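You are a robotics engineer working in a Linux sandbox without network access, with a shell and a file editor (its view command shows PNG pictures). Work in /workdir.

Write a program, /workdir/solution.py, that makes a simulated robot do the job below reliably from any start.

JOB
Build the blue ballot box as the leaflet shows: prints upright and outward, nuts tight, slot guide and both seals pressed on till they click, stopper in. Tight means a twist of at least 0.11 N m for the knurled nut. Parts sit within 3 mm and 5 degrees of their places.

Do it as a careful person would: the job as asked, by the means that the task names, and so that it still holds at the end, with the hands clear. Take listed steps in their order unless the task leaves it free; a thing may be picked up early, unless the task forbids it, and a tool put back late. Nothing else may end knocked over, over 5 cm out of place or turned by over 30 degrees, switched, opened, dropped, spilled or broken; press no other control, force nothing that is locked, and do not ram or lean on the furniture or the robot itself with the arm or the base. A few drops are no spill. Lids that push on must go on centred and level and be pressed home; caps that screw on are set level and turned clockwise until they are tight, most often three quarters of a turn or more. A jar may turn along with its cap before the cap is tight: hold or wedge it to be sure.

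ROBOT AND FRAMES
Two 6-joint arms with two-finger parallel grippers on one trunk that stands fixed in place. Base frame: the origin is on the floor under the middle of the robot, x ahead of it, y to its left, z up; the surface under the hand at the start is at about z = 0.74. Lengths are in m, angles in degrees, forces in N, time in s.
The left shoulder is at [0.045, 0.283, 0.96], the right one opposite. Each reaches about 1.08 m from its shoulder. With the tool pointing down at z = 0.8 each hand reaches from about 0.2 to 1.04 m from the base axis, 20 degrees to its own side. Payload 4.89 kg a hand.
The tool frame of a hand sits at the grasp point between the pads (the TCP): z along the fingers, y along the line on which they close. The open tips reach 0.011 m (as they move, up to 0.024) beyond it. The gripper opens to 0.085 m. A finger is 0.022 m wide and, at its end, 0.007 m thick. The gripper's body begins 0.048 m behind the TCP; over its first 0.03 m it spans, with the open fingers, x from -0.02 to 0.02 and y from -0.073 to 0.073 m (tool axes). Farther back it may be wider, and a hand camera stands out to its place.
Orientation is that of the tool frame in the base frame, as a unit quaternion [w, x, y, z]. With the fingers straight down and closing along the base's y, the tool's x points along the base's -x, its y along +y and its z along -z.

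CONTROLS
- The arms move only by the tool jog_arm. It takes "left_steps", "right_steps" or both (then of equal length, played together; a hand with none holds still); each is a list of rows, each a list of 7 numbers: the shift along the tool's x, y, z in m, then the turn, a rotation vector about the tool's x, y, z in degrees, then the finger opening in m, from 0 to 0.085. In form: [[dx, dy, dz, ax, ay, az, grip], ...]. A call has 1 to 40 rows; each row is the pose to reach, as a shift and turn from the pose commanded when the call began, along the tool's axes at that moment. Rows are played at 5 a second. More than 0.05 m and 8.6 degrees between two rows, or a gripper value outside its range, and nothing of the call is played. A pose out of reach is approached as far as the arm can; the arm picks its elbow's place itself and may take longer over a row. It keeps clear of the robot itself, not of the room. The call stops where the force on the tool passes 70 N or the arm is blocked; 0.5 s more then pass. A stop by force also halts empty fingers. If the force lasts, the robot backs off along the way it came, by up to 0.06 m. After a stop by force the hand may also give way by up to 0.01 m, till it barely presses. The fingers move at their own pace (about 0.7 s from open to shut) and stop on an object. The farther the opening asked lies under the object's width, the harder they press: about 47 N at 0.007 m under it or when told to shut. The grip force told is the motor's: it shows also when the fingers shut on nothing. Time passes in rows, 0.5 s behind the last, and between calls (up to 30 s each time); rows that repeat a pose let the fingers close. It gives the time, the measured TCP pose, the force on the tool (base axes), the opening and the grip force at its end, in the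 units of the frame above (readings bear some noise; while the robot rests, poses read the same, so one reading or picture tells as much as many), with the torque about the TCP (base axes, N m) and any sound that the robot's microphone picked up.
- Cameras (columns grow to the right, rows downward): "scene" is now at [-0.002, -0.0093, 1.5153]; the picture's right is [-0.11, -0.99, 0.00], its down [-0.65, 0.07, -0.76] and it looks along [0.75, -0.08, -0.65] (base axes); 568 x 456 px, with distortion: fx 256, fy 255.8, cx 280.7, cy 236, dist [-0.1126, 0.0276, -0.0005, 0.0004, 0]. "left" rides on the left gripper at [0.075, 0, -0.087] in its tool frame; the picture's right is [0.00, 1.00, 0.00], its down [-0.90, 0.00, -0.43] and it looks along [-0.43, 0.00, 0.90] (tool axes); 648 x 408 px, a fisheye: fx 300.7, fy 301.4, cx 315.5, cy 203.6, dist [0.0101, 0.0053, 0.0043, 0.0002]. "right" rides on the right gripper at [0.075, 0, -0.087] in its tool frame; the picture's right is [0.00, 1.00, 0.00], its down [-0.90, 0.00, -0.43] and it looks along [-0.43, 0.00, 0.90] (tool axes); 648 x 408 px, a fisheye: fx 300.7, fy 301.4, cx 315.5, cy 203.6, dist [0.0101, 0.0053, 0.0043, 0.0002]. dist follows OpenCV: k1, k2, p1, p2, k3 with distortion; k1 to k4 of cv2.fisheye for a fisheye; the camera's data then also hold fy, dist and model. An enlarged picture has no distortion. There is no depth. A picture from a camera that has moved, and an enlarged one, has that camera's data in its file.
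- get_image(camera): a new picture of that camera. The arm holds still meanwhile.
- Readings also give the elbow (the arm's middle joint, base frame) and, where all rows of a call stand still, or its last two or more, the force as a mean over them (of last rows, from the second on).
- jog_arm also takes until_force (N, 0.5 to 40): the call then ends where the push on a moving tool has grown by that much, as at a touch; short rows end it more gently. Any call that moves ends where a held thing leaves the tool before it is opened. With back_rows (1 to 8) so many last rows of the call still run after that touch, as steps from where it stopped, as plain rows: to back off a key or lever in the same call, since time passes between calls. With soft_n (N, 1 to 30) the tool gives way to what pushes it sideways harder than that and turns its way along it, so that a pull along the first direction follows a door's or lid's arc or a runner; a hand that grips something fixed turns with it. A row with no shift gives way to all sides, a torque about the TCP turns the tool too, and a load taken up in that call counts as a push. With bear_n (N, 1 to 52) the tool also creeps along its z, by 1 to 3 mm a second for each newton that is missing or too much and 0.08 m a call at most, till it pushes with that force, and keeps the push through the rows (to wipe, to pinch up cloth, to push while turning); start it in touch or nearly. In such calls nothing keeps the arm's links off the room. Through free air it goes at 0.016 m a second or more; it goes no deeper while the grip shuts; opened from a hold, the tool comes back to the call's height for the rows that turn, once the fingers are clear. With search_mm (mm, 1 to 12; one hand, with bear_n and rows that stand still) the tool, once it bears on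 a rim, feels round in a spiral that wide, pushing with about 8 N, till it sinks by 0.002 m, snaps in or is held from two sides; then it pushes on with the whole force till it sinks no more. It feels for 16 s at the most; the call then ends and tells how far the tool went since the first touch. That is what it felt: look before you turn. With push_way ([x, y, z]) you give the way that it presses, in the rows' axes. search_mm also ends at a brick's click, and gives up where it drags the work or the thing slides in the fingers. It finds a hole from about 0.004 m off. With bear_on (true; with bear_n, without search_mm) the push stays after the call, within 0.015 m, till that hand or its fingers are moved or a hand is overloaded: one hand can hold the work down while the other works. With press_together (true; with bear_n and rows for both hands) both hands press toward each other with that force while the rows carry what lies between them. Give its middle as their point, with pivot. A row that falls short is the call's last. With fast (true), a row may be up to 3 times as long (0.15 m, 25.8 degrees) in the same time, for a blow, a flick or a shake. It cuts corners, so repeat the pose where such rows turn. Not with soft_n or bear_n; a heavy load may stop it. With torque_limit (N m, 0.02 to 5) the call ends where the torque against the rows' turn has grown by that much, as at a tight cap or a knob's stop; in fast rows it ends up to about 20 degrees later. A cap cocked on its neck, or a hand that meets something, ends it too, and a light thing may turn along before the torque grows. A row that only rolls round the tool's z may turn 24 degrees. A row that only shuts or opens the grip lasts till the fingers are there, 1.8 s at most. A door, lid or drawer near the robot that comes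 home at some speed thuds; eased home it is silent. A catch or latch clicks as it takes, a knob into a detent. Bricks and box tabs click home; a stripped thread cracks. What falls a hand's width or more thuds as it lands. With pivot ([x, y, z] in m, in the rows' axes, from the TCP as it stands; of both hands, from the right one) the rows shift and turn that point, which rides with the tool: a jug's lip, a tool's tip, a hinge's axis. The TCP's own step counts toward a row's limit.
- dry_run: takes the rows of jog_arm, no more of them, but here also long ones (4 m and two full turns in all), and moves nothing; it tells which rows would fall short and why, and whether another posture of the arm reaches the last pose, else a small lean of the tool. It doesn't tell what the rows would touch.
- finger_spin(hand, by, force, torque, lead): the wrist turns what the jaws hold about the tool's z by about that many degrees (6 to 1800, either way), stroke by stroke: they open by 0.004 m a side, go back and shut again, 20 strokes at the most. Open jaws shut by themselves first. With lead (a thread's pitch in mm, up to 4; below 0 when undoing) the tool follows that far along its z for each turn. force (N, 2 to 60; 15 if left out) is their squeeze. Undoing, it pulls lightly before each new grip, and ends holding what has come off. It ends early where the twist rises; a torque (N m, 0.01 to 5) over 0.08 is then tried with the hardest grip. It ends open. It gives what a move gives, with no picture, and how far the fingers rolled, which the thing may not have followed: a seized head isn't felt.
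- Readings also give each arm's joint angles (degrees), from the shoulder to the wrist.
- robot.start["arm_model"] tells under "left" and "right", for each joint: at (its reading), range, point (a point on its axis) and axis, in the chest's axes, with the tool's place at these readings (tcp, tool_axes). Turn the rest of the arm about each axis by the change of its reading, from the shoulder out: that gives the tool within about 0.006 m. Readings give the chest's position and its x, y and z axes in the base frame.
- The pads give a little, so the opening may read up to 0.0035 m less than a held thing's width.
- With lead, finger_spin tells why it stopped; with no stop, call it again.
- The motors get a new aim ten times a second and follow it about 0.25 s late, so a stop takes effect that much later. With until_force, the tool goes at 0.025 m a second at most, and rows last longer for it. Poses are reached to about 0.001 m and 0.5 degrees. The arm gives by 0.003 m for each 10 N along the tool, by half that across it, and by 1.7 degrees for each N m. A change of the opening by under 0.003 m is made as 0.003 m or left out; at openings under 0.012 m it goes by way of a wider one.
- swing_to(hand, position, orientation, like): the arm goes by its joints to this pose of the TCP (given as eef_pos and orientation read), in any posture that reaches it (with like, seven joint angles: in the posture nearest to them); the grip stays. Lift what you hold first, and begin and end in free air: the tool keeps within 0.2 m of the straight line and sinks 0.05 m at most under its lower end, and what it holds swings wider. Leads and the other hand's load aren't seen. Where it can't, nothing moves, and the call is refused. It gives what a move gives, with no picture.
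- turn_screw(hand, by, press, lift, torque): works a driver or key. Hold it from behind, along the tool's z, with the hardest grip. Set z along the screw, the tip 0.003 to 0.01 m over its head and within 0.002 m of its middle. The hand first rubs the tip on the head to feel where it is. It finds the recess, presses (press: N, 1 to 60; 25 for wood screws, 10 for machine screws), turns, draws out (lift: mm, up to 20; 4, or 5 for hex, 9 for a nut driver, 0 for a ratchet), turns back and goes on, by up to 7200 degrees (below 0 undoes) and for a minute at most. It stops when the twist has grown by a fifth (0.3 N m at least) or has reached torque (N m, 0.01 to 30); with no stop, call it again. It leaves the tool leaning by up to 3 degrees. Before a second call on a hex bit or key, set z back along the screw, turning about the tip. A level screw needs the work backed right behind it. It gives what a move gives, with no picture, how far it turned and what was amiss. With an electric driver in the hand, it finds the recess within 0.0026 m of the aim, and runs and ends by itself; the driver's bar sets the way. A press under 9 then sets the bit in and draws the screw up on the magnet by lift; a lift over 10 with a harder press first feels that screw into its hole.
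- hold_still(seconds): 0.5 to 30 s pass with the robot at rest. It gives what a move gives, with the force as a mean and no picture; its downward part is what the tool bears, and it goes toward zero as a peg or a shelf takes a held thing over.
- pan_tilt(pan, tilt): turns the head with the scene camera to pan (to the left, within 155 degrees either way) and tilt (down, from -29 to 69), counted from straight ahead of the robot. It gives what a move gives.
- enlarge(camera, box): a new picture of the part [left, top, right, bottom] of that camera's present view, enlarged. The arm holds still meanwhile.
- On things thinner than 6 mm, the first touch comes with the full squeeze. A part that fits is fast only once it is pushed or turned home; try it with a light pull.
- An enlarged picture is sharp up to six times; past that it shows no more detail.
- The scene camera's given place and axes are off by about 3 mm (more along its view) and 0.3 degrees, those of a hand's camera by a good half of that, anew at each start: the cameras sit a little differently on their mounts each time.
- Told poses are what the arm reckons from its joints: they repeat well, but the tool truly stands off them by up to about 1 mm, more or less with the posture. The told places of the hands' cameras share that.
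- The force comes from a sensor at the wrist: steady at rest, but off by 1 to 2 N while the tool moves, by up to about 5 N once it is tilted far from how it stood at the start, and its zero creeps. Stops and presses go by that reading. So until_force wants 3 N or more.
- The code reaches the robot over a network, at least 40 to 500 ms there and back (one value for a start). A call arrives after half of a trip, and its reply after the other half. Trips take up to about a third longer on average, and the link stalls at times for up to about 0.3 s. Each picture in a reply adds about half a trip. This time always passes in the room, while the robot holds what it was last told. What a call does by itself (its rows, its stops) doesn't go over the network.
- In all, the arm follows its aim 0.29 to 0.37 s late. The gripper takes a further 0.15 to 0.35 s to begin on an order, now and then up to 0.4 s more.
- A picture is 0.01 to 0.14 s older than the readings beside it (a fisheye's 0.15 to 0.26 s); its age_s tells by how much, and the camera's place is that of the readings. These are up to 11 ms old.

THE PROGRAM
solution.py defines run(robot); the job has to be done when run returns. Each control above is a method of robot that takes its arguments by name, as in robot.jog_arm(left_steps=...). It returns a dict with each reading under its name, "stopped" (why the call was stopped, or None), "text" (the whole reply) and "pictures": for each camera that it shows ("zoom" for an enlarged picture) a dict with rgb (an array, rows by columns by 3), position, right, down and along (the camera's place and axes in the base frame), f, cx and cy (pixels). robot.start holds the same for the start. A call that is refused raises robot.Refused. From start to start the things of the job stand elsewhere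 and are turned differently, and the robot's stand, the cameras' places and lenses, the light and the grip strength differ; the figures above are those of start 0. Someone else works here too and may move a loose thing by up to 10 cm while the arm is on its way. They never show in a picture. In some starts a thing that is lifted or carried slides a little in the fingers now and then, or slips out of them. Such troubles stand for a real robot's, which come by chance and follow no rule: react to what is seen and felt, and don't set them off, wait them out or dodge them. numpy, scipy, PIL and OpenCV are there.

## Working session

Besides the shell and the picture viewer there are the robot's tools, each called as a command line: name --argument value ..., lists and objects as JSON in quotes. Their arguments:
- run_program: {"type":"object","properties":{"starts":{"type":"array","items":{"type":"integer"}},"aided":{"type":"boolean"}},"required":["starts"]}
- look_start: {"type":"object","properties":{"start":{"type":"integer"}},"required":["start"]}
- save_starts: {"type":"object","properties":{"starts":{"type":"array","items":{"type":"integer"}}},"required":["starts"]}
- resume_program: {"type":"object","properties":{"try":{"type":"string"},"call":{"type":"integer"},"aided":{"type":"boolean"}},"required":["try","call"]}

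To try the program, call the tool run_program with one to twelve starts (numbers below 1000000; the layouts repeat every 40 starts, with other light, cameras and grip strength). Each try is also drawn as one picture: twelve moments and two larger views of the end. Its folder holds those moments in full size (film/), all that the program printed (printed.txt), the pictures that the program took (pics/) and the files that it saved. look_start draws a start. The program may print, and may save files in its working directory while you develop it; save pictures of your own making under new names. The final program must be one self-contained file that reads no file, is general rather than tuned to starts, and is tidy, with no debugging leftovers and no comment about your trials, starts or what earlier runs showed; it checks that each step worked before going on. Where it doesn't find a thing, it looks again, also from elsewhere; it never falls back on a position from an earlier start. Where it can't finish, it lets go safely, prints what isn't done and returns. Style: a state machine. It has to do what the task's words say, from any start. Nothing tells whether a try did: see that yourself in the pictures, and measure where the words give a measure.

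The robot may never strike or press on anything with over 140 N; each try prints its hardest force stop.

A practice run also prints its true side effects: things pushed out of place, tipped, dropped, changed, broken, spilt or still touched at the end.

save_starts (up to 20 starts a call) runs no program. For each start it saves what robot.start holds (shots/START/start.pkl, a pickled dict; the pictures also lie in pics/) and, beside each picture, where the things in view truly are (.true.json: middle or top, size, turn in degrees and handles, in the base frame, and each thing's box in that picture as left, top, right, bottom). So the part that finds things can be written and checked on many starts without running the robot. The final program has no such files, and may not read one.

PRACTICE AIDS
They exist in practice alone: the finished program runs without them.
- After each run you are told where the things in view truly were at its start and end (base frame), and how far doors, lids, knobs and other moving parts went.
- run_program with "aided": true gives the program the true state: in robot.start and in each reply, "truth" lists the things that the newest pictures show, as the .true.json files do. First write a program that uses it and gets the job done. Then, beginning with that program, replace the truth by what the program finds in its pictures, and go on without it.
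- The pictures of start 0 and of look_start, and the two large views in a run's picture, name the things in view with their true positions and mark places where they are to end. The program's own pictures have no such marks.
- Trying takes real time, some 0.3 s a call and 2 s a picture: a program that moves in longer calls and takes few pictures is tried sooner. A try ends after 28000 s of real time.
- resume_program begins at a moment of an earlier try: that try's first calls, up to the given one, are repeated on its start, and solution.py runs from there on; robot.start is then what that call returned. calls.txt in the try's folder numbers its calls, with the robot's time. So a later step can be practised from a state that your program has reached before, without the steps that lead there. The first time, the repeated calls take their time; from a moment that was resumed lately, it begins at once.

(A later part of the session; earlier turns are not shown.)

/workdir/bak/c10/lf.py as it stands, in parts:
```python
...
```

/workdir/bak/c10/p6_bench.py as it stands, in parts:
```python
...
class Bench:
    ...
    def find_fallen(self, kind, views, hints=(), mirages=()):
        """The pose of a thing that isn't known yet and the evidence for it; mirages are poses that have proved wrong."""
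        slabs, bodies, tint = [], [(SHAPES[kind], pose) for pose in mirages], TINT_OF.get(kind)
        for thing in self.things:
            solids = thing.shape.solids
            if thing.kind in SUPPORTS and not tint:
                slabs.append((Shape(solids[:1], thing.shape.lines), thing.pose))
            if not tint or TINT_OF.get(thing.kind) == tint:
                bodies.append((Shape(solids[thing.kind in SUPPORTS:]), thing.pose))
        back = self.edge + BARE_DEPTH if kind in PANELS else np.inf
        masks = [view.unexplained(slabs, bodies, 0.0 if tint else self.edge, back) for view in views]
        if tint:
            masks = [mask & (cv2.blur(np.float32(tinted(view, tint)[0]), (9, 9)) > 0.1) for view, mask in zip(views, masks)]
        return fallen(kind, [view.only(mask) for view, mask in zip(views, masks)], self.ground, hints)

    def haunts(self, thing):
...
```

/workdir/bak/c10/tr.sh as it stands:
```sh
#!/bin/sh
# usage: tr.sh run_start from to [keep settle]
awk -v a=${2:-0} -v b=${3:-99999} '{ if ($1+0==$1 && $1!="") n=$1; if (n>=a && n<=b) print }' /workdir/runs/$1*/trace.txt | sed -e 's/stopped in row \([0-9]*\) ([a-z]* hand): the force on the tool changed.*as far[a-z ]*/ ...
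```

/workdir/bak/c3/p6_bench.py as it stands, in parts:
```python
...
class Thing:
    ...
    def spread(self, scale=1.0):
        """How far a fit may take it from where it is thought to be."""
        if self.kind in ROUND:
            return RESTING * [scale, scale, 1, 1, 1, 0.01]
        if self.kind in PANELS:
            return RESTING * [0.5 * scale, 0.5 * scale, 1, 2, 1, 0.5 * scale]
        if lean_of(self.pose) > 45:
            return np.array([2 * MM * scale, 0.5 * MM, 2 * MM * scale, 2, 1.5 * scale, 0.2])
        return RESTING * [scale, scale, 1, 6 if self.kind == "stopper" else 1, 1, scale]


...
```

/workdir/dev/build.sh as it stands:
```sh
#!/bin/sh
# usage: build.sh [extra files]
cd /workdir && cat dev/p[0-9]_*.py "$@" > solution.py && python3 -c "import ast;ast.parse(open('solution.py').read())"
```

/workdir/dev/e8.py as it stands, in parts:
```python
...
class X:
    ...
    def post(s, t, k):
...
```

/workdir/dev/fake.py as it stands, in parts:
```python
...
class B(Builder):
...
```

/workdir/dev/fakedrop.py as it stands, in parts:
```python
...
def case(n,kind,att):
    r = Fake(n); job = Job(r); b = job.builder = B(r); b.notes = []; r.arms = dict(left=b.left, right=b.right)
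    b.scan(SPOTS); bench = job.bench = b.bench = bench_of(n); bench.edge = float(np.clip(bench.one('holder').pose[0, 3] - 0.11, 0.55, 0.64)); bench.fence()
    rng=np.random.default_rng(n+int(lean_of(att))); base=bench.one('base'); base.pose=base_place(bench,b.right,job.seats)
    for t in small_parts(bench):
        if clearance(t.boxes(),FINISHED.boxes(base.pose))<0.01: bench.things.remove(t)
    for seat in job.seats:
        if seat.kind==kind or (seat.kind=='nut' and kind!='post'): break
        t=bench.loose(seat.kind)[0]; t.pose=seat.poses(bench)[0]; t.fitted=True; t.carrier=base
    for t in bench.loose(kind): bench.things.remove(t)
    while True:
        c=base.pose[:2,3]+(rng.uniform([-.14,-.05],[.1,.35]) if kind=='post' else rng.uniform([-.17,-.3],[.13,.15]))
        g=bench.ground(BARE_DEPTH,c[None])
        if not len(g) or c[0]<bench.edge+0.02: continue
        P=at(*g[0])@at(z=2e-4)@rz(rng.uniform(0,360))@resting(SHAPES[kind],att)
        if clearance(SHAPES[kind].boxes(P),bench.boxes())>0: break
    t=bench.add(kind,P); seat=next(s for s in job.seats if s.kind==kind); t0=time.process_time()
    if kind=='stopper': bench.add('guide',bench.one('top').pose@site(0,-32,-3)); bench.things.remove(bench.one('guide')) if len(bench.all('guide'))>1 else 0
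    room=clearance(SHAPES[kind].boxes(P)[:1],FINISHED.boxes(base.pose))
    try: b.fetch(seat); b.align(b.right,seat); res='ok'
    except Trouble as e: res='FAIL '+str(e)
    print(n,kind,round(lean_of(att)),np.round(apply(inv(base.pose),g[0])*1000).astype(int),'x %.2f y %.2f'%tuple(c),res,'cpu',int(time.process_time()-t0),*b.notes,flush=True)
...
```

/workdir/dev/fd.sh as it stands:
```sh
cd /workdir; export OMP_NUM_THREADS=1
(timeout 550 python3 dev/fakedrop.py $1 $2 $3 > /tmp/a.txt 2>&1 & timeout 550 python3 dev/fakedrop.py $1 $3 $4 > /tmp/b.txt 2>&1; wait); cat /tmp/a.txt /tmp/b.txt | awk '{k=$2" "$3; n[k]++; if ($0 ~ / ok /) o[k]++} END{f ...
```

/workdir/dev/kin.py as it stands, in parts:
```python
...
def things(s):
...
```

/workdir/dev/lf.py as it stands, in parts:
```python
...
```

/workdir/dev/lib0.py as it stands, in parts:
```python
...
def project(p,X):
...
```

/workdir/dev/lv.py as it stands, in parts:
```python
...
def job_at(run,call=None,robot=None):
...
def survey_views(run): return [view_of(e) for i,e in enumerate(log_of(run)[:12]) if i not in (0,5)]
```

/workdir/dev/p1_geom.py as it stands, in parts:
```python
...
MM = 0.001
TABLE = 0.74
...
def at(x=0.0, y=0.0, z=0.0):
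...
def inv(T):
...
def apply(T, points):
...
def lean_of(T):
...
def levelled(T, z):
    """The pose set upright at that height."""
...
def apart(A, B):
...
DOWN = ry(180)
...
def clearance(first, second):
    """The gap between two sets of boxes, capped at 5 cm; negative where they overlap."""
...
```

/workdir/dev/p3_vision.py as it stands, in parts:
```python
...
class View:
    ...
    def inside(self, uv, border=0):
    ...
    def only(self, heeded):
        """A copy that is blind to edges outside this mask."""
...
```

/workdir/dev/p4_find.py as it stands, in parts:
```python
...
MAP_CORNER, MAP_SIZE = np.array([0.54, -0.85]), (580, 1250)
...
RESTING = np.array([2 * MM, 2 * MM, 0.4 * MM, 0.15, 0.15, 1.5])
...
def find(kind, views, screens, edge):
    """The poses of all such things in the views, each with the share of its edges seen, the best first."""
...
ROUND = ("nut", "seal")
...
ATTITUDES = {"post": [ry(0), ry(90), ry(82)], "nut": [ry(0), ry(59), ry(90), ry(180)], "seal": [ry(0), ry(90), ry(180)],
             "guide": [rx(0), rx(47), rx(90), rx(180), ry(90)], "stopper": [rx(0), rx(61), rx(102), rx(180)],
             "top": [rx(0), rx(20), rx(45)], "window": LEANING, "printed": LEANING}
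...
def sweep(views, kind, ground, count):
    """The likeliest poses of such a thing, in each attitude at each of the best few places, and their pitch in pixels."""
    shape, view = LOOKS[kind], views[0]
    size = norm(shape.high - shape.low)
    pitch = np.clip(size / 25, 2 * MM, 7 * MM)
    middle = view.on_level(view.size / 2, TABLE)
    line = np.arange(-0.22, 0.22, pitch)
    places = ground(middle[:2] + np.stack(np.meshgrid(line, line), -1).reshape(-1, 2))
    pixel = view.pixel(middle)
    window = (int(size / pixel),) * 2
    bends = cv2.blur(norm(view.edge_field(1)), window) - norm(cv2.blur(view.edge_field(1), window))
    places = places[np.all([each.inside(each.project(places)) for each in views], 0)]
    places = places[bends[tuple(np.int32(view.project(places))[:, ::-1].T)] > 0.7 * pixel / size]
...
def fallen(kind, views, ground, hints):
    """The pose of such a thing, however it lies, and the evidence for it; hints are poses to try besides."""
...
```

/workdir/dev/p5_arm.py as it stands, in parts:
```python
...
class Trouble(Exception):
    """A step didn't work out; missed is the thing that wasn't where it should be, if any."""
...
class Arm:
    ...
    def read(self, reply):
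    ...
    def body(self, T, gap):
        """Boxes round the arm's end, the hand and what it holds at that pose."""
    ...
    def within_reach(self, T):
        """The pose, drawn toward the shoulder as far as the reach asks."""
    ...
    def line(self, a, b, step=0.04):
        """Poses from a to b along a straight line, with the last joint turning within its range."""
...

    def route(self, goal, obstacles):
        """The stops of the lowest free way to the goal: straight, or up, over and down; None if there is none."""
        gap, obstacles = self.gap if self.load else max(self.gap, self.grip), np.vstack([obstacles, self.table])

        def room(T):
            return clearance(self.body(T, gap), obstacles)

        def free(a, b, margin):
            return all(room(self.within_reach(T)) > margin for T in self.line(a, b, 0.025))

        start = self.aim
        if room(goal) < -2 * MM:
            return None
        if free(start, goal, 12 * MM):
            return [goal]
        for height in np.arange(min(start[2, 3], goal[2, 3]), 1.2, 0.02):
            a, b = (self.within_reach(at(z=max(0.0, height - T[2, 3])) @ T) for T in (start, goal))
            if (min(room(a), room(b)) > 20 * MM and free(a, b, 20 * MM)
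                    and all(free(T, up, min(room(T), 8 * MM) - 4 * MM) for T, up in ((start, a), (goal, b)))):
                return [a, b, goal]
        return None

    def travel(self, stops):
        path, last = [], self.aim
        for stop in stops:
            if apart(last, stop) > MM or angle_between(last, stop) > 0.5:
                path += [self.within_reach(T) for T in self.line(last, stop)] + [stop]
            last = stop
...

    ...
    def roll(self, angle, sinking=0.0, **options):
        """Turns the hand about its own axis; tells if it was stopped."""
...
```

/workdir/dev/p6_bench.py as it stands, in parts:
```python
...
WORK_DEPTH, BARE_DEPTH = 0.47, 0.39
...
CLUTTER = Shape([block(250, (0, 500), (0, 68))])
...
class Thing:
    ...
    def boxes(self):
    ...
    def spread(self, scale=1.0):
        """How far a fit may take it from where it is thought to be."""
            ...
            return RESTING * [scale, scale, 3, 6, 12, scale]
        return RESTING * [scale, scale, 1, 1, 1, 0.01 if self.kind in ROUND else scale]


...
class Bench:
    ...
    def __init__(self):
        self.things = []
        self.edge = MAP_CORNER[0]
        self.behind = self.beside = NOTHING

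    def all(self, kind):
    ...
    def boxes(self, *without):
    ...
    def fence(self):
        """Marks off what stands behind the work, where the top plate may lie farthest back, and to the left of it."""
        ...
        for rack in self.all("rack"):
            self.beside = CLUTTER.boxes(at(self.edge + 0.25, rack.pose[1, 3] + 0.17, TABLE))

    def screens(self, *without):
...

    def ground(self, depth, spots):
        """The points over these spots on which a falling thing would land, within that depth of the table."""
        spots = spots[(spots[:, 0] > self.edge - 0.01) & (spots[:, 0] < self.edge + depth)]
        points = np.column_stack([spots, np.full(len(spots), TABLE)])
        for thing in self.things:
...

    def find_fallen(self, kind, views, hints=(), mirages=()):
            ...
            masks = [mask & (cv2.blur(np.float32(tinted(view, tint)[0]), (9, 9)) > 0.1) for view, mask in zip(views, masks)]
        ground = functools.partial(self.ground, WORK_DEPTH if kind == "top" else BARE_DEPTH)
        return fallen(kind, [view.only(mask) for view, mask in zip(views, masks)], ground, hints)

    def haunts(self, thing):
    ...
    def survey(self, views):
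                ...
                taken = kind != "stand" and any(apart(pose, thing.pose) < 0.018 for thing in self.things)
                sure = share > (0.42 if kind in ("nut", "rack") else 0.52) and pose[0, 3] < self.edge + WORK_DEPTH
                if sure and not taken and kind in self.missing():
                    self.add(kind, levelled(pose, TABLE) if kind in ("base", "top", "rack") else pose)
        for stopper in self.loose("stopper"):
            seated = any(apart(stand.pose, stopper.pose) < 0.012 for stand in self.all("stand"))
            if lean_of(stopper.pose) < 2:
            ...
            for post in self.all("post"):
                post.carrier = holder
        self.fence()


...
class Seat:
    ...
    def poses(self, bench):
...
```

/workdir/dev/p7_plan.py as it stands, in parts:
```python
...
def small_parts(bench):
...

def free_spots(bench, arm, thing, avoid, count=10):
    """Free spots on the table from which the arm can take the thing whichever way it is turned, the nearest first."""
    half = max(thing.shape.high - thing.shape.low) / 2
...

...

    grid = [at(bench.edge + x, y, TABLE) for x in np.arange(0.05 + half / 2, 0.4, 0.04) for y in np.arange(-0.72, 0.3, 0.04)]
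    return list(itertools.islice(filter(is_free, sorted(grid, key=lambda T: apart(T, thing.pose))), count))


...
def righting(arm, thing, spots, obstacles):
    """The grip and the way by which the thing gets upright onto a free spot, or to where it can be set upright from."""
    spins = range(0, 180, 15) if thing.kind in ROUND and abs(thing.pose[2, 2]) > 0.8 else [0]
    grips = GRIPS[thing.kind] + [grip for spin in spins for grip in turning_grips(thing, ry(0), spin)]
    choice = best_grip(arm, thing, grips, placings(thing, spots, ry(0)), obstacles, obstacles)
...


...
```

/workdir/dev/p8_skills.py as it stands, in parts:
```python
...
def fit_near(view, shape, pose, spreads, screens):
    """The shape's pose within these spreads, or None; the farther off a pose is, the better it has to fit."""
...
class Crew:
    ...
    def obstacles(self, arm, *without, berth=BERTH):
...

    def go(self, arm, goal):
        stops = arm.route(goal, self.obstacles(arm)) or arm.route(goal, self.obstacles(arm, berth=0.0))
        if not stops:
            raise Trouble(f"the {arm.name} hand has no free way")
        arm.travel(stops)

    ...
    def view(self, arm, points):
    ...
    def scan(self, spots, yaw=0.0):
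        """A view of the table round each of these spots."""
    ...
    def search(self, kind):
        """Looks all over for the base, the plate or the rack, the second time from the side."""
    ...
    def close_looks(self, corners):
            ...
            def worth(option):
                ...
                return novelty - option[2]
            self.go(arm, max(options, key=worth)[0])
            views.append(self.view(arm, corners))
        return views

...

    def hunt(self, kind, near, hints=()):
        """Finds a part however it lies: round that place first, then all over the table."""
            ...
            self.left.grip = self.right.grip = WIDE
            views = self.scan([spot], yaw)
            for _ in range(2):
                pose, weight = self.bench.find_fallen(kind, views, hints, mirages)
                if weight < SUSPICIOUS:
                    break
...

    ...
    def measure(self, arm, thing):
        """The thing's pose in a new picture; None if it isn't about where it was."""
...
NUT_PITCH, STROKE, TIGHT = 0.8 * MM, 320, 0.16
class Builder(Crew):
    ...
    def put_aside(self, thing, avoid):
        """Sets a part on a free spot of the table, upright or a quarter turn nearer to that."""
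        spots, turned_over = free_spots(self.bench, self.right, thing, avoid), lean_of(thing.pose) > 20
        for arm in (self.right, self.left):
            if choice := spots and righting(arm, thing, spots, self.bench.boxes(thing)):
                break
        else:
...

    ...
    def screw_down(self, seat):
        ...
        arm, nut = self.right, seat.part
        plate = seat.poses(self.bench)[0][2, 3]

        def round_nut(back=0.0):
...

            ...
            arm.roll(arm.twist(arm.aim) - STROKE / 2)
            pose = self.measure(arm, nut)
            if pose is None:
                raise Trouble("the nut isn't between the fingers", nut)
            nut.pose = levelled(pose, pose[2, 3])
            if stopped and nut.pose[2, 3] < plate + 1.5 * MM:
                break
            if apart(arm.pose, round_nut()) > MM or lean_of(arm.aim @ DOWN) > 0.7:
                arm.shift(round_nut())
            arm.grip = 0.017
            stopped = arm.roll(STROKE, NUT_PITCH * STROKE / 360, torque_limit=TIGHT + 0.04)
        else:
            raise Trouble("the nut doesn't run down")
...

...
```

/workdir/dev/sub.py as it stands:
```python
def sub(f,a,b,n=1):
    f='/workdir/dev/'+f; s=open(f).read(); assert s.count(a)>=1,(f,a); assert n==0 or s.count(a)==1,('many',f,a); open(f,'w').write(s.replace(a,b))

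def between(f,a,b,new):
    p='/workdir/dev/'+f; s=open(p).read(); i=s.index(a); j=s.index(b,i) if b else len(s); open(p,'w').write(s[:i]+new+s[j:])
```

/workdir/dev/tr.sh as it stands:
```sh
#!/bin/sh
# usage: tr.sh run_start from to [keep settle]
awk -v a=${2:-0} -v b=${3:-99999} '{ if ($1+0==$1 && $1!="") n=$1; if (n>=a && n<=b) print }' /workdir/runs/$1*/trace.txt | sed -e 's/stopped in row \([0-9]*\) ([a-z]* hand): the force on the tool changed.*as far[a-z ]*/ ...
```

```bash
cd /workdir; export OMP_NUM_THREADS=1; dev/tr.sh 036_start3012 0 30 | head -30; dev/tr.sh 036_start3012 385 480 | grep -E "hunt|inspect ->|TROUBLE" | head -30; cat > /tmp/t4.py <<'E'
import sys; sys.argv=['x']; exec(open('/workdir/dev/lf.py').read())
run='036_start3012'
views=survey_views(run); job=job_at(run,30); b=job.bench
for t in b.all('nut'): b.things.remove(t)
for p,s in find('nut',views,b.screens(),b.edge): print(np.round(p[:3,3],3),round(s,2))
E
python3 /tmp/t4.py; python3 dev/lv.py 036_start3012:99:r 036_start3012:100:r 036_start3012:9:r
```

```text
 0 0.0 == SURVEY wall 0 cpu 0
 3 4.3 calibrate -> left 0.92 [-1.7 -0.8 -2. ] [0.2 -0.1 -0.2]
 13 17.2 calibrate -> right 0.96 [2. 1.4 2.2] [0. -0. -0.1]
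 24 28.5 survey -> edge 0.591 missing []
 base 0.7036 -0.1670 0.7400 yaw 83.83 lean 0.00
 top 0.9300 -0.4846 0.7400 yaw -106.18 lean 0.00
 rack 0.8387 0.0850 0.7400 yaw -63.56 lean 0.00
 post 0.6687 0.1350 0.7500 yaw -0.51 lean 0.16
 post 0.6679 0.0791 0.7502 yaw -0.42 lean 0.11
 post 0.6697 0.1909 0.7500 yaw -0.29 lean 0.16
 post 0.6671 0.0234 0.7500 yaw -0.89 lean 0.07
 guide 0.7373 -0.3988 0.7400 yaw 149.58 lean 0.01
 stopper 0.6189 -0.5284 0.7400 yaw 86.85 lean 0.00
 stand 0.7382 -0.5483 0.7397 yaw 89.88 lean 0.03
 seal 0.6500 -0.3665 0.7400 yaw -179.99 lean 0.01
 seal 0.7430 -0.7328 0.7400 yaw 116.51 lean 0.00
 nut 0.8042 -0.3167 0.7400 yaw -0.00 lean 0.01
 nut 0.6879 -0.5291 0.7400 yaw -0.00 lean 0.00
 nut 0.9052 -0.1330 0.7401 yaw 0.00 lean 0.01
 nut 0.7758 0.3993 0.7400 yaw 0.00 lean 0.01
 window 0.7903 0.0609 0.7480 yaw -63.56 lean 0.00
 window 0.8226 0.0770 0.7480 yaw -63.56 lean 0.00
 printed 0.8548 0.0930 0.7480 yaw -63.56 lean 0.00
 printed 0.8870 0.1090 0.7480 yaw -63.56 lean 0.00
 holder 0.6679 0.1059 0.7399 yaw -90.97 lean 0.01
 24 28.5 search base
 24 28.5 search top
 24 28.5 search rack
 24 28.5 == MAKE_ROOM wall 278 cpu 43
 24 28.5 == POSTS wall 279 cpu 43
 386 1028.2 inspect -> None
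 393 1070.6 inspect -> None
 401 1111.4 inspect -> None
 408 1156.5 inspect -> None
 417 1208.4 inspect -> None
 424 1251.9 inspect -> None
 434 1302.4 inspect -> None
 441 1349.5 inspect -> None
 464 1553.4 inspect -> 0.6663 -0.6058 0.7398 yaw -0.60 lean 0.46
 464 1553.4 hunt -> 0.6663 -0.6058 0.7398 yaw -0.60 lean 0.46
[ 0.804 -0.317  0.74 ] 0.69
[ 1.119 -0.207  0.74 ] 0.66
[ 0.688 -0.529  0.74 ] 0.63
[ 0.905 -0.133  0.74 ] 0.62
[0.776 0.399 0.74 ] 0.58
[ 0.666 -0.606  0.74 ] 0.53
[ 1.119 -0.158  0.74 ] 0.44
[ 1.119 -0.11   0.74 ] 0.26
[ 1.118 -0.258  0.74 ] 0.22
```

View /tmp/m.png

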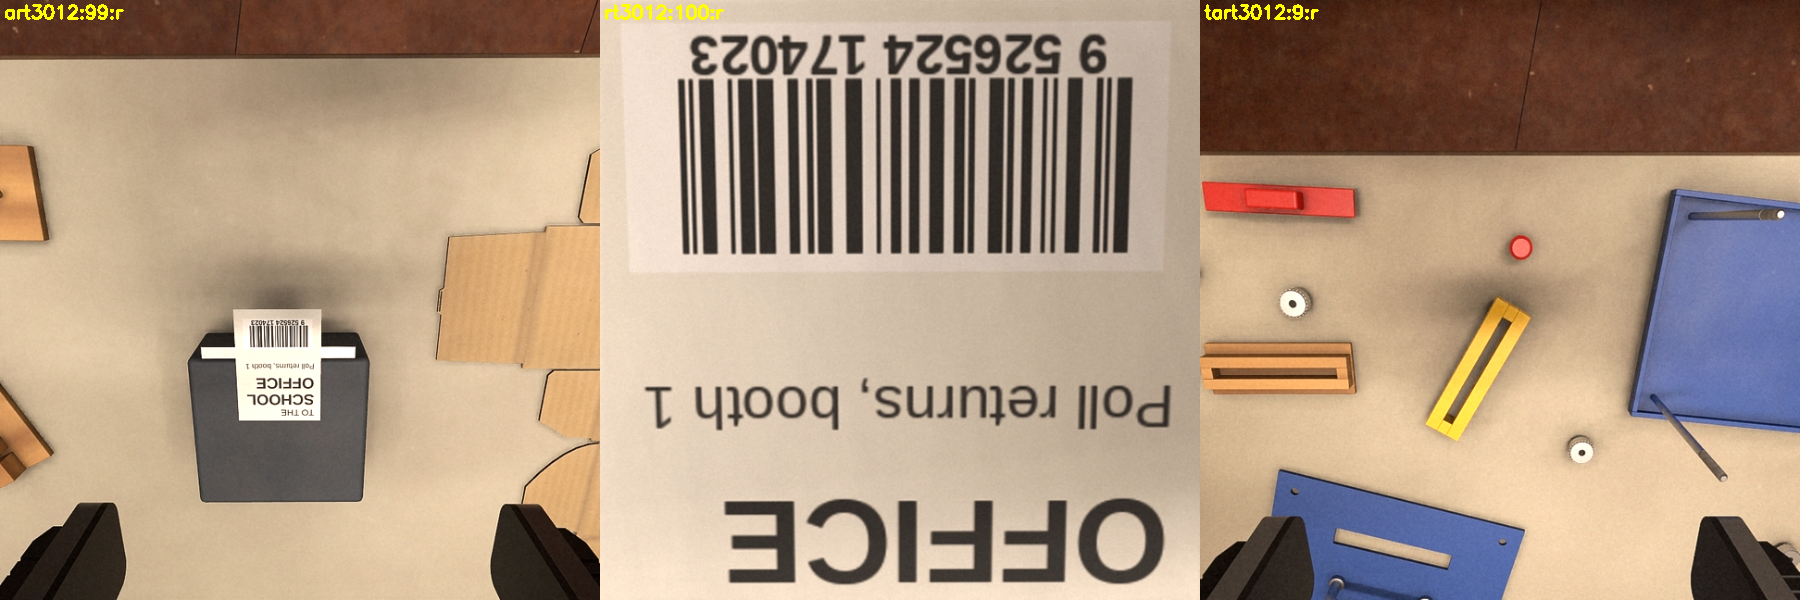

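```bash
cd /workdir; export OMP_NUM_THREADS=1; cat > /tmp/s.py <<'E'
exec(open('/workdir/dev/sub.py').read())
# 1 screwing
sub('p6_bench.py','''        return RESTING * [scale, scale, 1, 1, 1, 0.01 if self.kind in ROUND else scale]
''','''        if self.kind in ROUND:
            return RESTING * [scale, scale, scale if self.fitted else 1, 1, 1, 0.01]
        return RESTING * [scale, scale, 1, 1, 1, scale]
''')
sub('p8_skills.py','''            pose = self.measure(arm, nut)
            if pose is None:
                raise Trouble("the nut isn't between the fingers", nut)
            nut.pose = levelled(pose, pose[2, 3])
            if stopped and nut.pose[2, 3] < plate + 1.5 * MM:
                break
''','''            if (pose := self.measure(arm, nut)) is not None and apart(pose, nut.pose) < 5 * MM:
                nut.pose = levelled(pose, pose[2, 3])
            if stopped and nut.pose[2, 3] < plate + seat.rest / 2:
                break
''')
sub('p8_skills.py','''            stopped = arm.roll(STROKE, NUT_PITCH * STROKE / 360, torque_limit=TIGHT + 0.04)
''','''            stopped = arm.roll(STROKE, lead, torque_limit=TIGHT + 0.04)
            if arm.gap < arm.grip + 0.6 * MM:
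                raise Trouble("the nut isn't between the fingers", nut)
            nut.pose = at(z=0 if stopped else -lead) @ nut.pose
''')
sub('p8_skills.py','''        plate = seat.poses(self.bench)[0][2, 3]
''','''        plate, lead = seat.poses(self.bench)[0][2, 3], NUT_PITCH * STROKE / 360
''')
# 2 hunts
sub('p8_skills.py','''    def go(self, arm, goal):
        stops = arm.route(goal, self.obstacles(arm)) or arm.route(goal, self.obstacles(arm, berth=0.0))
        if not stops:
''','''    def route(self, arm, goal):
        return arm.route(goal, self.obstacles(arm)) or arm.route(goal, self.obstacles(arm, berth=0.0))

    def go(self, arm, goal):
        stops = self.route(arm, goal)
        if not stops:
''')
sub('p8_skills.py','''            self.go(arm, max(options, key=worth)[0])
            views.append(self.view(arm, corners))
''','''            if stops := self.route(arm, options.pop(np.argmax([worth(option) for option in options]))[0]):
                arm.travel(stops)
                views.append(self.view(arm, corners))
''')
sub('p8_skills.py','''    def hunt(self, kind''','''    def catch_up(self, view):
        """Measures the small parts in this view anew, since a falling thing may have nudged them."""
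        for thing in small_parts(self.bench):
            if view.inside(view.project(apply(thing.pose, thing.shape.corners))).all():
                pose = fit_near(view, thing.shape, thing.pose, [thing.spread(), thing.spread(4)], self.bench.screens(thing))
                thing.pose = thing.pose if pose is None else pose

    def hunt(self, kind''')
sub('p8_skills.py','''            views = self.scan([spot], yaw)
            for _ in range(2):
''','''            views = self.scan([spot], yaw)
            self.catch_up(views[0])
            for _ in range(2):
''')
# 3 spots
sub('p7_plan.py','''def free_spots(bench, arm, thing, avoid, count=10):
    """Free spots on the table from which the arm can take the thing whichever way it is turned, the nearest first."""''','''def free_spots(bench, arm, thing, avoid, step=1):
    """Ten free spots from which the arm can take the thing however it is turned: the nearest, or every step-th."""''')
sub('p7_plan.py','''thing.pose))), count))''','''thing.pose))), 0, 10 * step, step))''')
sub('p8_skills.py','''        spots, turned_over = free_spots(self.bench, self.right, thing, avoid), lean_of(thing.pose) > 20
        for arm in (self.right, self.left):
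            if choice := spots and righting(arm, thing, spots, self.bench.boxes(thing)):
''','''        turned_over = lean_of(thing.pose) > 20
        for step, arm in itertools.product((1, 5), (self.right, self.left)):
            spots = free_spots(self.bench, self.right, thing, avoid, step)
            if choice := spots and righting(arm, thing, spots, self.bench.boxes(thing)):
''')
# 4 clutter
sub('p6_bench.py','''        self.edge = MAP_CORNER[0]
''','''        self.edge, self.left_end = MAP_CORNER[0], np.inf
''')
sub('p6_bench.py','''            self.beside = CLUTTER.boxes(at(self.edge + 0.25, rack.pose[1, 3] + 0.17, TABLE))
''','''            self.left_end = rack.pose[1, 3] + 0.17
            self.beside = CLUTTER.boxes(at(self.edge + 0.25, self.left_end, TABLE))

    def within(self, kind, depth, spots):
        """Which spots lie within that depth of the table; for a nut, also short of the print on the left."""
        x, y = np.transpose(spots)
        return (x > self.edge - 0.01) & (x < self.edge + depth) & ((y < self.left_end) | (kind != "nut"))
''')
sub('p6_bench.py','''    def ground(self, depth, spots):
        """The points over these spots on which a falling thing would land, within that depth of the table."""
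        spots = spots[(spots[:, 0] > self.edge - 0.01) & (spots[:, 0] < self.edge + depth)]
''','''    def ground(self, kind, spots):
        """The points over these spots on which such a thing could have landed."""
        spots = spots[self.within(kind, WORK_DEPTH if kind == "top" else BARE_DEPTH, spots)]
''')
sub('p6_bench.py','''        ground = functools.partial(self.ground, WORK_DEPTH if kind == "top" else BARE_DEPTH)
        return fallen(kind, [view.only(mask) for view, mask in zip(views, masks)], ground, hints)
''','''        return fallen(kind, [view.only(mask) for view, mask in zip(views, masks)], self.ground, hints)
''')
sub('p4_find.py','''    places = ground(middle[:2]''','''    places = ground(kind, middle[:2]''')
sub('p6_bench.py','''else 0.52) and pose[0, 3] < self.edge + WORK_DEPTH
''','''else 0.52) and self.within(kind, WORK_DEPTH, pose[:2, 3])
''')
sub('p6_bench.py','''"rack") else pose)
        for stopper''','''"rack") else pose)
            self.fence()
        for stopper''')
sub('p6_bench.py','''                post.carrier = holder
        self.fence()
''','''                post.carrier = holder
''')
E
python3 /tmp/s.py; sed -i 's/bench.ground(BARE_DEPTH,/bench.ground(kind,/' dev/fakedrop.py; grep -n "ground(" dev/*.py | grep -v "^dev/p[0-9]" | cut -c1-150; dev/build.sh; sh dev/fd.sh nut,seal 0 6 12
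```

```text
dev/fakedrop.py:16:        g=bench.ground(kind,c[None])
nut 0 11/12;nut 180 9/12;nut 59 9/12;nut 90 9/12;seal 0 11/12;seal 180 9/12;seal 90 8/12;
1 seal 90 [ 63 123   0] x 0.72 y -0.11 FAIL the right hand can't get at the seal cpu 19 seal15 ASIDE:seal ASIDE:seal AS
2 nut 59 [ 69  29 124] x 0.77 y -0.18 FAIL no hand can get at the nut cpu 30
4 nut 0 [ 85 102   0] x 0.91 y -0.21 FAIL no hand can get at the nut cpu 17
4 seal 0 [ 85 102   0] x 0.91 y -0.21 FAIL no hand can get at the seal cpu 23
5 nut 59 [ 64 113   0] x 0.92 y -0.25 FAIL no hand can get at the nut cpu 8
5 nut 180 [  58 -104    0] x 0.70 y -0.24 FAIL the right hand has no free way cpu 2 nut60 ASIDE:nut
5 seal 90 [115 -56   0] x 0.75 y -0.30 FAIL the right hand has no free way cpu 2 seal30 ASIDE:seal
5 seal 180 [  58 -104    0] x 0.70 y -0.24 FAIL the right hand has no free way cpu 1 seal60 ASIDE:seal
7 nut 59 [  7 108   0] x 0.93 y -0.16 FAIL no hand can get at the nut cpu 17
8 nut 90 [-94 104   0] x 0.90 y -0.06 FAIL no hand can get at the nut cpu 18
8 nut 180 [  -9 -143    0] x 0.64 y -0.12 FAIL the right hand has no free way cpu 4 nut60 ASIDE:nut
8 seal 90 [-94 104   0] x 0.90 y -0.06 FAIL no hand can get at the seal cpu 25
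8 seal 180 [  -9 -143    0] x 0.64 y -0.12 FAIL the right hand has no free way cpu 5 seal60 ASIDE:seal
9 nut 90 [  11 -123    0] x 0.90 y -0.17 FAIL no hand can get at the nut cpu 17
9 seal 90 [  11 -123    0] x 0.90 y -0.17 FAIL no hand can get at the seal cpu 17
10 nut 90 [ 68  54 124] x 0.89 y -0.22 FAIL the right hand can't get at the nut cpu 11 ASIDE:nut ASIDE:nut ASIDE:nut AS
11 nut 180 [  67 -116    0] x 0.95 y -0.20 FAIL no hand can get at the nut cpu 24
11 seal 180 [  67 -116    0] x 0.95 y -0.20 FAIL no hand can get at the seal cpu 20
```

```bash
cd /workdir; python3 - <<'E'
import glob,re
for f in sorted(glob.glob('runs/*/trace.txt')):
    L=open(f).read().splitlines()
    for i,l in enumerate(L):
        m=re.search(r'TROUBLE the (nut|seal) has left the fingers \| (.*)',l)
        if m:
            near=found=None; nxt=''
            for k in L[i+1:i+200]:
                if near is None and (mm:=re.search(r'hunt \w+ (\[.*\])',k)): near=mm[1]
                if found is None and (mm:=re.search(r'hunt -> (.*)',k)): found=re.sub(r'yaw \S+ ','',mm[1])
                if 'TROUBLE' in k: nxt=k.split('TROUBLE')[1].split('|')[0]; break
                if 'insert ->' in k: nxt='ok'; break
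            print(f.split('/')[1],m[1],m[2].split(' < ')[3:5],near,found,nxt)
E
```

```text
024_start93 seal ['go', 'align'] None None  the seal doesn't sit in its place 
026_start100 nut ['align', 'fit'] [ 0.682 -0.012] None  no nut is to be seen 
026_start101 nut ['align', 'fit'] [ 0.6821 -0.2592] 0.6468 -0.2650 0.7401 lean 0.01 ok
026_start101 seal ['align', 'fit'] [ 0.8879 -0.2221] 0.9488 -0.2315 0.7475 lean 87.74  no hand can get at the seal 
026_start76 nut ['align', 'fit'] [ 0.6693 -0.4158] 0.6665 -0.4489 0.7393 lean 0.57 ok
026_start76 seal ['align', 'fit'] [ 0.6632 -0.5064] 0.6638 -0.5060 0.7388 lean 0.54 ok
027_start106 nut ['align', 'fit'] [ 0.841  -0.0704] None 
027_start116 nut ['align', 'fit'] [ 0.6913 -0.199 ] 0.6171 0.0149 0.7491 lean 90.00 ok
027_start116 seal ['align', 'fit'] [ 0.8603 -0.3391] 0.9222 -0.4201 0.7471 lean 90.07 ok
027_start122 nut ['align', 'fit'] [ 0.847  -0.4376] None 
027_start142 nut ['align', 'fit'] [ 0.8497 -0.2528] 0.7508 -0.2713 0.7399 lean 0.03 ok
027_start142 seal ['align', 'fit'] [ 0.7175 -0.0168] None  no seal is to be seen 
027_start145 nut ['align', 'fit'] [ 0.711  -0.3783] 0.7110 -0.4106 0.7401 lean 0.01 ok
027_start145 seal ['align', 'fit'] [ 0.7314 -0.436 ] 0.7296 -0.4348 0.7402 lean 2.28 ok
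034_start2018 nut ['go', 'align'] [ 0.802  -0.3274] 0.7999 -0.3347 0.7404 lean 2.11 ok
034_start2030 nut ['go', 'align'] [ 0.6801 -0.4205] 0.7396 -0.4081 0.7392 lean 0.04 ok
035_start3010 nut ['go', 'align'] [ 0.8948 -0.2808] 0.9197 -0.3508 0.7396 lean 0.09 ok
035_start3011 nut ['go', 'align'] [ 0.7375 -0.2992] None  no nut is to be seen 
036_start3013 seal ['go', 'align'] [ 0.8816 -0.1609] 0.8324 -0.1485 0.7570 lean 179.90  no hand can get at the seal 
036_start3022 nut ['go', 'align'] [ 0.6905 -0.2623] None  the right hand has no free way 
036_start3036 nut ['go', 'align'] [ 0.6499 -0.5741] 0.6756 -0.5058 0.7507 lean 90.04 ok
```

```bash
cd /workdir; cat dev/fake.py | head -70
```

```text
"""Offline check of planning: a kinematic robot, true poses instead of pictures."""
exec(open('/workdir/dev/layouts.py').read())
import re, traceback
class Fake:
    class Refused(Exception): pass
    def __init__(s, n):
        s.start = start_of(n); s.T = {}; s.g = dict(left=.085, right=.085); s.t = 0; s.calls = 0; s.arms = {}
        for h in ('left', 'right'): s.T[h] = Arm(s, h).pose
        s.floor = None; s.width = {}
    def reply(s, stopped=None, text=''):
        r = dict(stopped=stopped, text=text)
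        for h in s.T:
            x, y, z, w = Rotation.from_matrix(s.T[h][:3, :3]).as_quat()
            r.update({h + '_orientation': [w, x, y, z], h + '_eef_pos': s.T[h][:3, 3], h + '_finger_gap': max(s.g[h], s.width.get(h, 0)), h + '_contact_force': [0, 0, 0]})
        return r
    def jog_arm(s, left_steps=None, right_steps=None, until_force=None, torque_limit=None, bear_n=None):
        h, rows = ('left', left_steps) if left_steps else ('right', right_steps); T0 = s.T[h]; a = s.arms[h]; s.calls += 1; s.t += 0.7
        assert 1 <= len(rows) <= 40
        for r in rows:
            T = T0 @ nudge(r[:6]); d = inv(s.T[h]) @ T; rv = rotvec_of(d)
            assert norm(d[:3, 3]) <= 0.05 and (norm(rv) <= 8.6 or (norm(rv[:2]) < 0.01 and abs(rv[2]) <= 24)), (d[:3, 3], rv)
            s.t += max(0.2, norm(d[:3, 3]) / 0.025 if until_force else 0)
            if a.slack(T) < 0 or abs(a.twist(T)) > 175 or abs(a.twist(T) - a.twist(s.T[h])) > 60:
                print('   !! reach', h, round(a.slack(T), 4), round(a.twist(T)), T[:3, 3]); return s.reply(text='hand out of reach')
            if s.floor is not None and until_force and T[2, 3] < s.floor: return s.reply('force')
            if abs(r[6] - s.g[h]) > 0.002: s.t += 0.8
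            s.T[h], s.g[h] = T, r[6]
            if r[6] > s.width.get(h, 0) + 0.003: s.width[h] = 0
        return s.reply('torque' if torque_limit and s.strokes() else None, 'heard: snap' if bear_n else '')
    def strokes(s):
        s.nut.pose = at(z=-0.00072) @ s.nut.pose; return s.nut.pose[2, 3] < 0.8645
    def finger_spin(s, **k): s.t += 18; return s.reply(text='rose to the torque')
class B(Builder):
    def view(s, arm, points):
        s.robot.t += 0.5; return collections.namedtuple('V', 'eye')((arm.pose @ arm.mount)[:3, 3])
    def measure(s, arm, t): s.robot.t += 0.5; return t.pose
    def measure_load(s, *a): pass
    def inspect(s, kind, pose, hints=()):
        s.close_looks(apply(pose, SHAPES[kind].corners)); return s.bench.add(kind, pose)
    def rod_shift(s, *a): return np.eye(4)
    def close_on(s, arm, thing, grip):
        s.robot.width[arm.name] = 0; f = arm.fingers
        def fingers(g): s.robot.width[arm.name] = grip.width; f(g)
        arm.fingers = fingers; Builder.close_on(s, arm, thing, grip); del arm.fingers
        tilt = lean_of(arm.pose @ DOWN)
        if (abs(tilt - 40) > 1 or inv(arm.hold)[0, 3] > 0) and arm.name == 'left' if thing.kind in PANELS else tilt > 11: s.notes.append('%s%d%s' % (thing.kind, round(tilt), 'x' * int(thing.kind in PANELS and inv(arm.hold)[0, 3] > 0)))
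    def insert(s, arm, seat, pose):
        s.robot.floor = (at(z=seat.rest - 0.0005) @ pose @ inv(arm.hold))[2, 3]; Builder.insert(s, arm, seat, pose); s.robot.floor = None
    def set_down(s, arm, pose, blind=False):
        s.notes.append('ASIDE:' + arm.load.kind); s.robot.floor = (pose @ inv(arm.hold))[2, 3]; Builder.set_down(s, arm, pose); s.robot.floor = None
    def screw_down(s, seat): s.robot.nut = seat.part; Builder.screw_down(s, seat)
    def press_home(s, seat):
        s.robot.floor = seat.part.pose[2, 3] + seat.part.shape.high[2] + 0.024 - 0.002 * (seat.kind == 'stopper'); Builder.press_home(s, seat); s.robot.floor = None
    def slide(s, arm, t, goal):
        s.notes.append('SLIDE:%s(%d,%d,%d)' % (t.kind, *np.round((goal - t.pose)[:2, 3] * 1000), round(wrap(yaw_of(goal) - yaw_of(t.pose))))); Builder.slide(s, arm, t, goal)
fit_near = lambda *a: None
tick_height = lambda *a: 0.02
Arm.calibrate = lambda s: None
def trial(n):
    r = Fake(n); job = Job(r); b = job.builder = B(r); b.notes = []; r.arms = dict(left=b.left, right=b.right); t0 = time.process_time()
    b.scan(SPOTS); bench = job.bench = b.bench = bench_of(n); bench.edge = min(t.pose[0, 3] for t in bench.things) - 0.06
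    bench.edge = float(np.clip(bench.one('holder').pose[0, 3] - 0.11, 0.55, 0.64))
    rng = np.random.default_rng(n); bench.fence()
    def scatter(kind, x, y):
        while True:
            P = at(bench.edge + rng.uniform(*x), rng.uniform(*y) + bench.one('base').pose[1, 3], TABLE) @ rz(rng.uniform(-100, -80))
            if clearance(SHAPES[kind].boxes(P), bench.boxes()) > 0.015: return bench.add(kind, P)
    if not bench.all('stand'): scatter('stand', (0.13, 0.19), (-0.44, -0.33))
    while len(bench.all('nut')) < 4: scatter('nut', (0.04, 0.36), (-0.45, 0.1))
    job.state = State.MAKE_ROOM
```

```bash
cd /workdir; export OMP_NUM_THREADS=1; cat > /tmp/t5.py <<'E'
import sys; cases=sys.argv[1:]; sys.argv=['x','nut','0','0']
exec(open('/workdir/dev/fakedrop.py').read())
_go=B.go
def go(s,arm,goal):
    try: _go(s,arm,goal)
    except Trouble:
        ob=np.vstack([s.obstacles(arm),arm.table]); gap=arm.gap if arm.load else max(arm.gap,arm.grip)
        print('  noway',[f.name for f in traceback.extract_stack()][-5:-1],np.round(arm.aim[:3,3],3),round(lean_of(arm.aim@DOWN)),'->',np.round(goal[:3,3],3),round(lean_of(goal@DOWN)),gap)
        for T in (arm.aim,goal): print('    ',[round(1000*clearance(arm.body(arm.within_reach(at(z=z)@T),gap),ob)) for z in np.arange(0,0.2,0.02)])
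        raise
B.go=go
_sd=B.set_down
def sd(s,arm,pose,blind=False):
    print('  set down',arm.name,np.round(pose[:3,3],3),round(lean_of(pose)),'hand',round(lean_of(pose@inv(arm.hold)@DOWN))); _sd(s,arm,pose)
B.set_down=sd
for c in cases:
    n,k,a=c.split(':'); case(int(n),k,next(T for T in ATTITUDES[k] if round(lean_of(T))==int(a)))
E
python3 /tmp/t5.py 5:nut:180 5:seal:90 8:nut:180 1:seal:90 10:nut:90
```

```text
  set down right [ 0.643 -0.315  0.754] 90 hand 30
  noway ['put_aside', 'sd', 'set_down', 'set_down'] [ 0.686 -0.225  0.789] 60 -> [ 0.637 -0.307  0.799] 30 0.0195
     [10, 10, -4, 3, 5, 10, 21, 36, 48, 50]
     [29, 33, 33, 46, 50, 50, 50, 50, 50, 50]
5 nut 180 [  58 -104    0] x 0.70 y -0.24 FAIL the right hand has no free way cpu 2 nut60 ASIDE:nut
  set down right [ 0.606 -0.368  0.752] 90 hand 30
  noway ['put_aside', 'sd', 'set_down', 'set_down'] [ 0.745 -0.316  0.794] 30 -> [ 0.589 -0.357  0.797] 30 0.0171
     [5, 5, 5, 5, 1, 1, 14, 28, 48, 50]
     [29, 49, 50, 50, 50, 50, 50, 50, 50, 50]
5 seal 90 [115 -56   0] x 0.75 y -0.30 FAIL the right hand has no free way cpu 2 seal30 ASIDE:seal
  set down right [ 0.627 -0.007  0.754] 90 hand 30
  noway ['put_aside', 'sd', 'set_down', 'set_down'] [ 0.638 -0.134  0.788] 60 -> [ 0.625 -0.016  0.798] 30 0.0195
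     [8, 5, 1, 2, 4, 23, 39, 47, 50, 50]
     [25, 24, 26, 30, 35, 46, 50, 50, 50, 50]
8 nut 180 [  -9 -143    0] x 0.64 y -0.12 FAIL the right hand has no free way cpu 4 nut60 ASIDE:nut
  set down right [ 0.673 -0.044  0.752] 90 hand 15
  set down right [ 0.673 -0.044  0.752] 90 hand 0
  set down right [ 0.673 -0.044  0.752] 90 hand 0
  set down right [ 0.673 -0.044  0.752] 90 hand 0
  set down right [ 0.673 -0.044  0.752] 90 hand 0
1 seal 90 [ 63 123   0] x 0.72 y -0.11 FAIL the right hand can't get at the seal cpu 19 seal15 ASIDE:seal ASIDE:seal ASIDE:seal ASIDE:seal ASIDE:seal
  set down right [ 0.934 -0.407  0.754] 90 hand 0
  set down right [ 0.934 -0.407  0.754] 90 hand 0
  set down right [ 0.934 -0.407  0.754] 90 hand 0
  set down right [ 0.934 -0.407  0.754] 90 hand 0
  set down right [ 0.934 -0.407  0.754] 90 hand 0
10 nut 90 [ 68  54 124] x 0.89 y -0.22 FAIL the right hand can't get at the nut cpu 10 ASIDE:nut ASIDE:nut ASIDE:nut ASIDE:nut ASIDE:nut
```

```bash
cd /workdir; export OMP_NUM_THREADS=1; cat > /tmp/s.py <<'E'
exec(open('/workdir/dev/sub.py').read())
sub('p7_plan.py','''def free_spots(bench, arm, thing, avoid, step=1):
    """Ten free spots from which the arm can take the thing however it is turned: the nearest, or every step-th."""''','''def free_spots(bench, arm, thing, avoid):
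    """Free spots from which the arm can take the thing however it is turned: the nearest, and some farther off."""''')
sub('p7_plan.py','''    return list(itertools.islice(filter(is_free, sorted(grid, key=lambda T: apart(T, thing.pose))), 0, 10 * step, step))
''','''    spots = list(itertools.islice(filter(is_free, sorted(grid, key=lambda T: apart(T, thing.pose))), 44))
    return spots[:8] + spots[11::4]
''')
sub('p8_skills.py','''        turned_over = lean_of(thing.pose) > 20
        for step, arm in itertools.product((1, 5), (self.right, self.left)):
            spots = free_spots(self.bench, self.right, thing, avoid, step)
''','''        spots, turned_over = free_spots(self.bench, self.right, thing, avoid), lean_of(thing.pose) > 20
        for arm in (self.right, self.left):
''')
between('p5_arm.py','''    def route(self''','''    def travel(''','''    def route(self, goal, obstacles):
        """The stops of a free way to the goal, or None: straight, or up, over and down, backing out of tight places."""
        gap, obstacles = self.gap if self.load else max(self.gap, self.grip), np.vstack([obstacles, self.table])

        def room(T):
            return clearance(self.body(T, gap), obstacles)

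        def free(a, b, margin):
            return all(room(self.within_reach(T)) > margin for T in self.line(a, b, 0.025))

        def way_up(T, height):
            for out in (T, self.within_reach(T @ at(z=-0.06))):
                up, margin = self.within_reach(at(z=max(0.0, height - out[2, 3])) @ out), min(room(T), 8 * MM) - 4 * MM
                if room(up) > 20 * MM and free(T, out, margin) and free(out, up, margin):
                    yield out, up

        if room(goal) < -2 * MM:
            return None
        if free(self.aim, goal, 12 * MM):
            return [goal]
        for height in np.arange(min(self.aim[2, 3], goal[2, 3]), 1.2, 0.02):
            for (out, a), (into, b) in itertools.product(way_up(self.aim, height), way_up(goal, height)):
                if free(a, b, 20 * MM):
                    return [out, a, b, into, goal]
        return None

''')
E
python3 /tmp/s.py; dev/build.sh; python3 /tmp/t5.py 5:nut:180 5:seal:90 8:nut:180 1:seal:90 10:nut:90
```

```text
  set down right [ 0.761 -0.479  0.754] 90 hand 30
  set down right [ 0.761 -0.479  0.754] 90 hand 0
  set down right [ 0.761 -0.479  0.754] 90 hand 0
  set down right [ 0.761 -0.479  0.754] 90 hand 0
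  set down right [ 0.761 -0.479  0.754] 90 hand 0
5 nut 180 [  58 -104    0] x 0.70 y -0.24 FAIL the right hand can't get at the nut cpu 14 nut60 ASIDE:nut ASIDE:nut ASIDE:nut ASIDE:nut ASIDE:nut
  set down right [ 0.846 -0.448  0.752] 90 hand 30
  set down right [ 0.647 -0.56   0.74 ] 0 hand 60
5 seal 90 [115 -56   0] x 0.75 y -0.30 ok cpu 6 seal30 ASIDE:seal seal30 ASIDE:seal
  set down right [ 0.622 -0.438  0.754] 90 hand 30
  set down right [ 0.67  -0.433  0.754] 90 hand 30
  set down right [ 0.669 -0.44   0.74 ] 0 hand 45
8 nut 180 [  -9 -143    0] x 0.64 y -0.12 ok cpu 11 nut60 ASIDE:nut nut15 ASIDE:nut nut45 ASIDE:nut
  set down right [ 0.752 -0.517  0.752] 90 hand 15
  set down right [ 0.752 -0.517  0.752] 90 hand 0
  set down right [ 0.752 -0.517  0.752] 90 hand 0
  set down right [ 0.752 -0.517  0.752] 90 hand 0
  set down right [ 0.752 -0.517  0.752] 90 hand 0
1 seal 90 [ 63 123   0] x 0.72 y -0.11 FAIL the right hand can't get at the seal cpu 29 seal15 ASIDE:seal ASIDE:seal ASIDE:seal ASIDE:seal ASIDE:seal
  set down right [ 0.809 -0.526  0.754] 90 hand 0
  set down right [ 0.813 -0.64   0.74 ] 0 hand 45
10 nut 90 [ 68  54 124] x 0.89 y -0.22 ok cpu 8 ASIDE:nut nut45 ASIDE:nut
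```

```bash
cd /workdir; export OMP_NUM_THREADS=1; cat > /tmp/s.py <<'E'
exec(open('/workdir/dev/sub.py').read())
sub('p7_plan.py','''    spins = range(0, 180, 15) if thing.kind in ROUND and abs(thing.pose[2, 2]) > 0.8 else [0]
''','''    spins, (x, y, z) = [0], thing.pose[2, :3]
    if thing.kind in ROUND:
        spins = range(0, 180, 15) if abs(z) > 0.8 else [np.degrees(np.arctan2(y, x))]
''')
E
python3 /tmp/s.py; dev/build.sh; python3 /tmp/t5.py 5:nut:180 8:nut:180 1:seal:90;  sh dev/fd.sh nut,seal 12 20 28
```

```text
  set down right [ 0.761 -0.479  0.754] 90 hand 30
  set down right [ 0.761 -0.479  0.754] 90 hand 0
  set down right [ 0.762 -0.556  0.754] 90 hand 0
  set down right [ 0.608 -0.56   0.74 ] 0 hand 60
5 nut 180 [  58 -104    0] x 0.70 y -0.24 ok cpu 12 nut60 ASIDE:nut ASIDE:nut ASIDE:nut nut30 ASIDE:nut
  set down right [ 0.622 -0.438  0.754] 90 hand 30
  set down right [ 0.669 -0.44   0.74 ] 0 hand 45
8 nut 180 [  -9 -143    0] x 0.64 y -0.12 ok cpu 8 nut60 ASIDE:nut nut45 ASIDE:nut
  set down right [ 0.752 -0.517  0.752] 90 hand 15
  set down right [ 0.752 -0.48   0.752] 90 hand 0
  set down right [ 0.761 -0.48   0.74 ] 0 hand 60
1 seal 90 [ 63 123   0] x 0.72 y -0.11 ok cpu 19 seal15 ASIDE:seal ASIDE:seal seal30 ASIDE:seal
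nut 0 16/16;nut 180 12/16;nut 59 12/16;nut 90 14/16;seal 0 16/16;seal 180 12/16;seal 90 15/16;
14 nut 59 [163 -28   0] x 0.78 y -0.33 FAIL no hand can get at the nut cpu 6
14 nut 180 [-86  92   0] x 0.90 y -0.07 FAIL no hand can get at the nut cpu 9
14 seal 180 [-86  92   0] x 0.90 y -0.07 FAIL no hand can get at the seal cpu 10
17 nut 180 [-59 107   0] x 0.90 y -0.11 FAIL no hand can get at the nut cpu 9
17 seal 180 [-59 107   0] x 0.90 y -0.11 FAIL no hand can get at the seal cpu 10
19 nut 59 [130  86   0] x 0.88 y -0.30 FAIL no hand can get at the nut cpu 8
19 nut 180 [ 26  33 124] x 0.83 y -0.19 FAIL no hand can get at the nut cpu 10
19 seal 180 [ 26  33 124] x 0.83 y -0.19 FAIL no hand can get at the seal cpu 10
20 nut 90 [-123   39    0] x 0.87 y -0.17 FAIL no hand can get at the nut cpu 7
20 seal 90 [-123   39    0] x 0.87 y -0.17 FAIL no hand can get at the seal cpu 8
21 nut 180 [ 82 114   0] x 0.92 y -0.20 FAIL no hand can get at the nut cpu 8
21 seal 180 [ 82 114   0] x 0.92 y -0.20 FAIL no hand can get at the seal cpu 10
23 nut 59 [  96 -121    0] x 0.91 y -0.04 FAIL no hand can get at the nut cpu 8
26 nut 59 [ 71  55 124] x 0.76 y -0.26 FAIL no hand can get at the nut cpu 7
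26 nut 90 [  50 -143    0] x 0.68 y -0.08 FAIL the right hand can't get at the nut cpu 23 nut15 ASIDE:nut ASIDE:nut ASI
```

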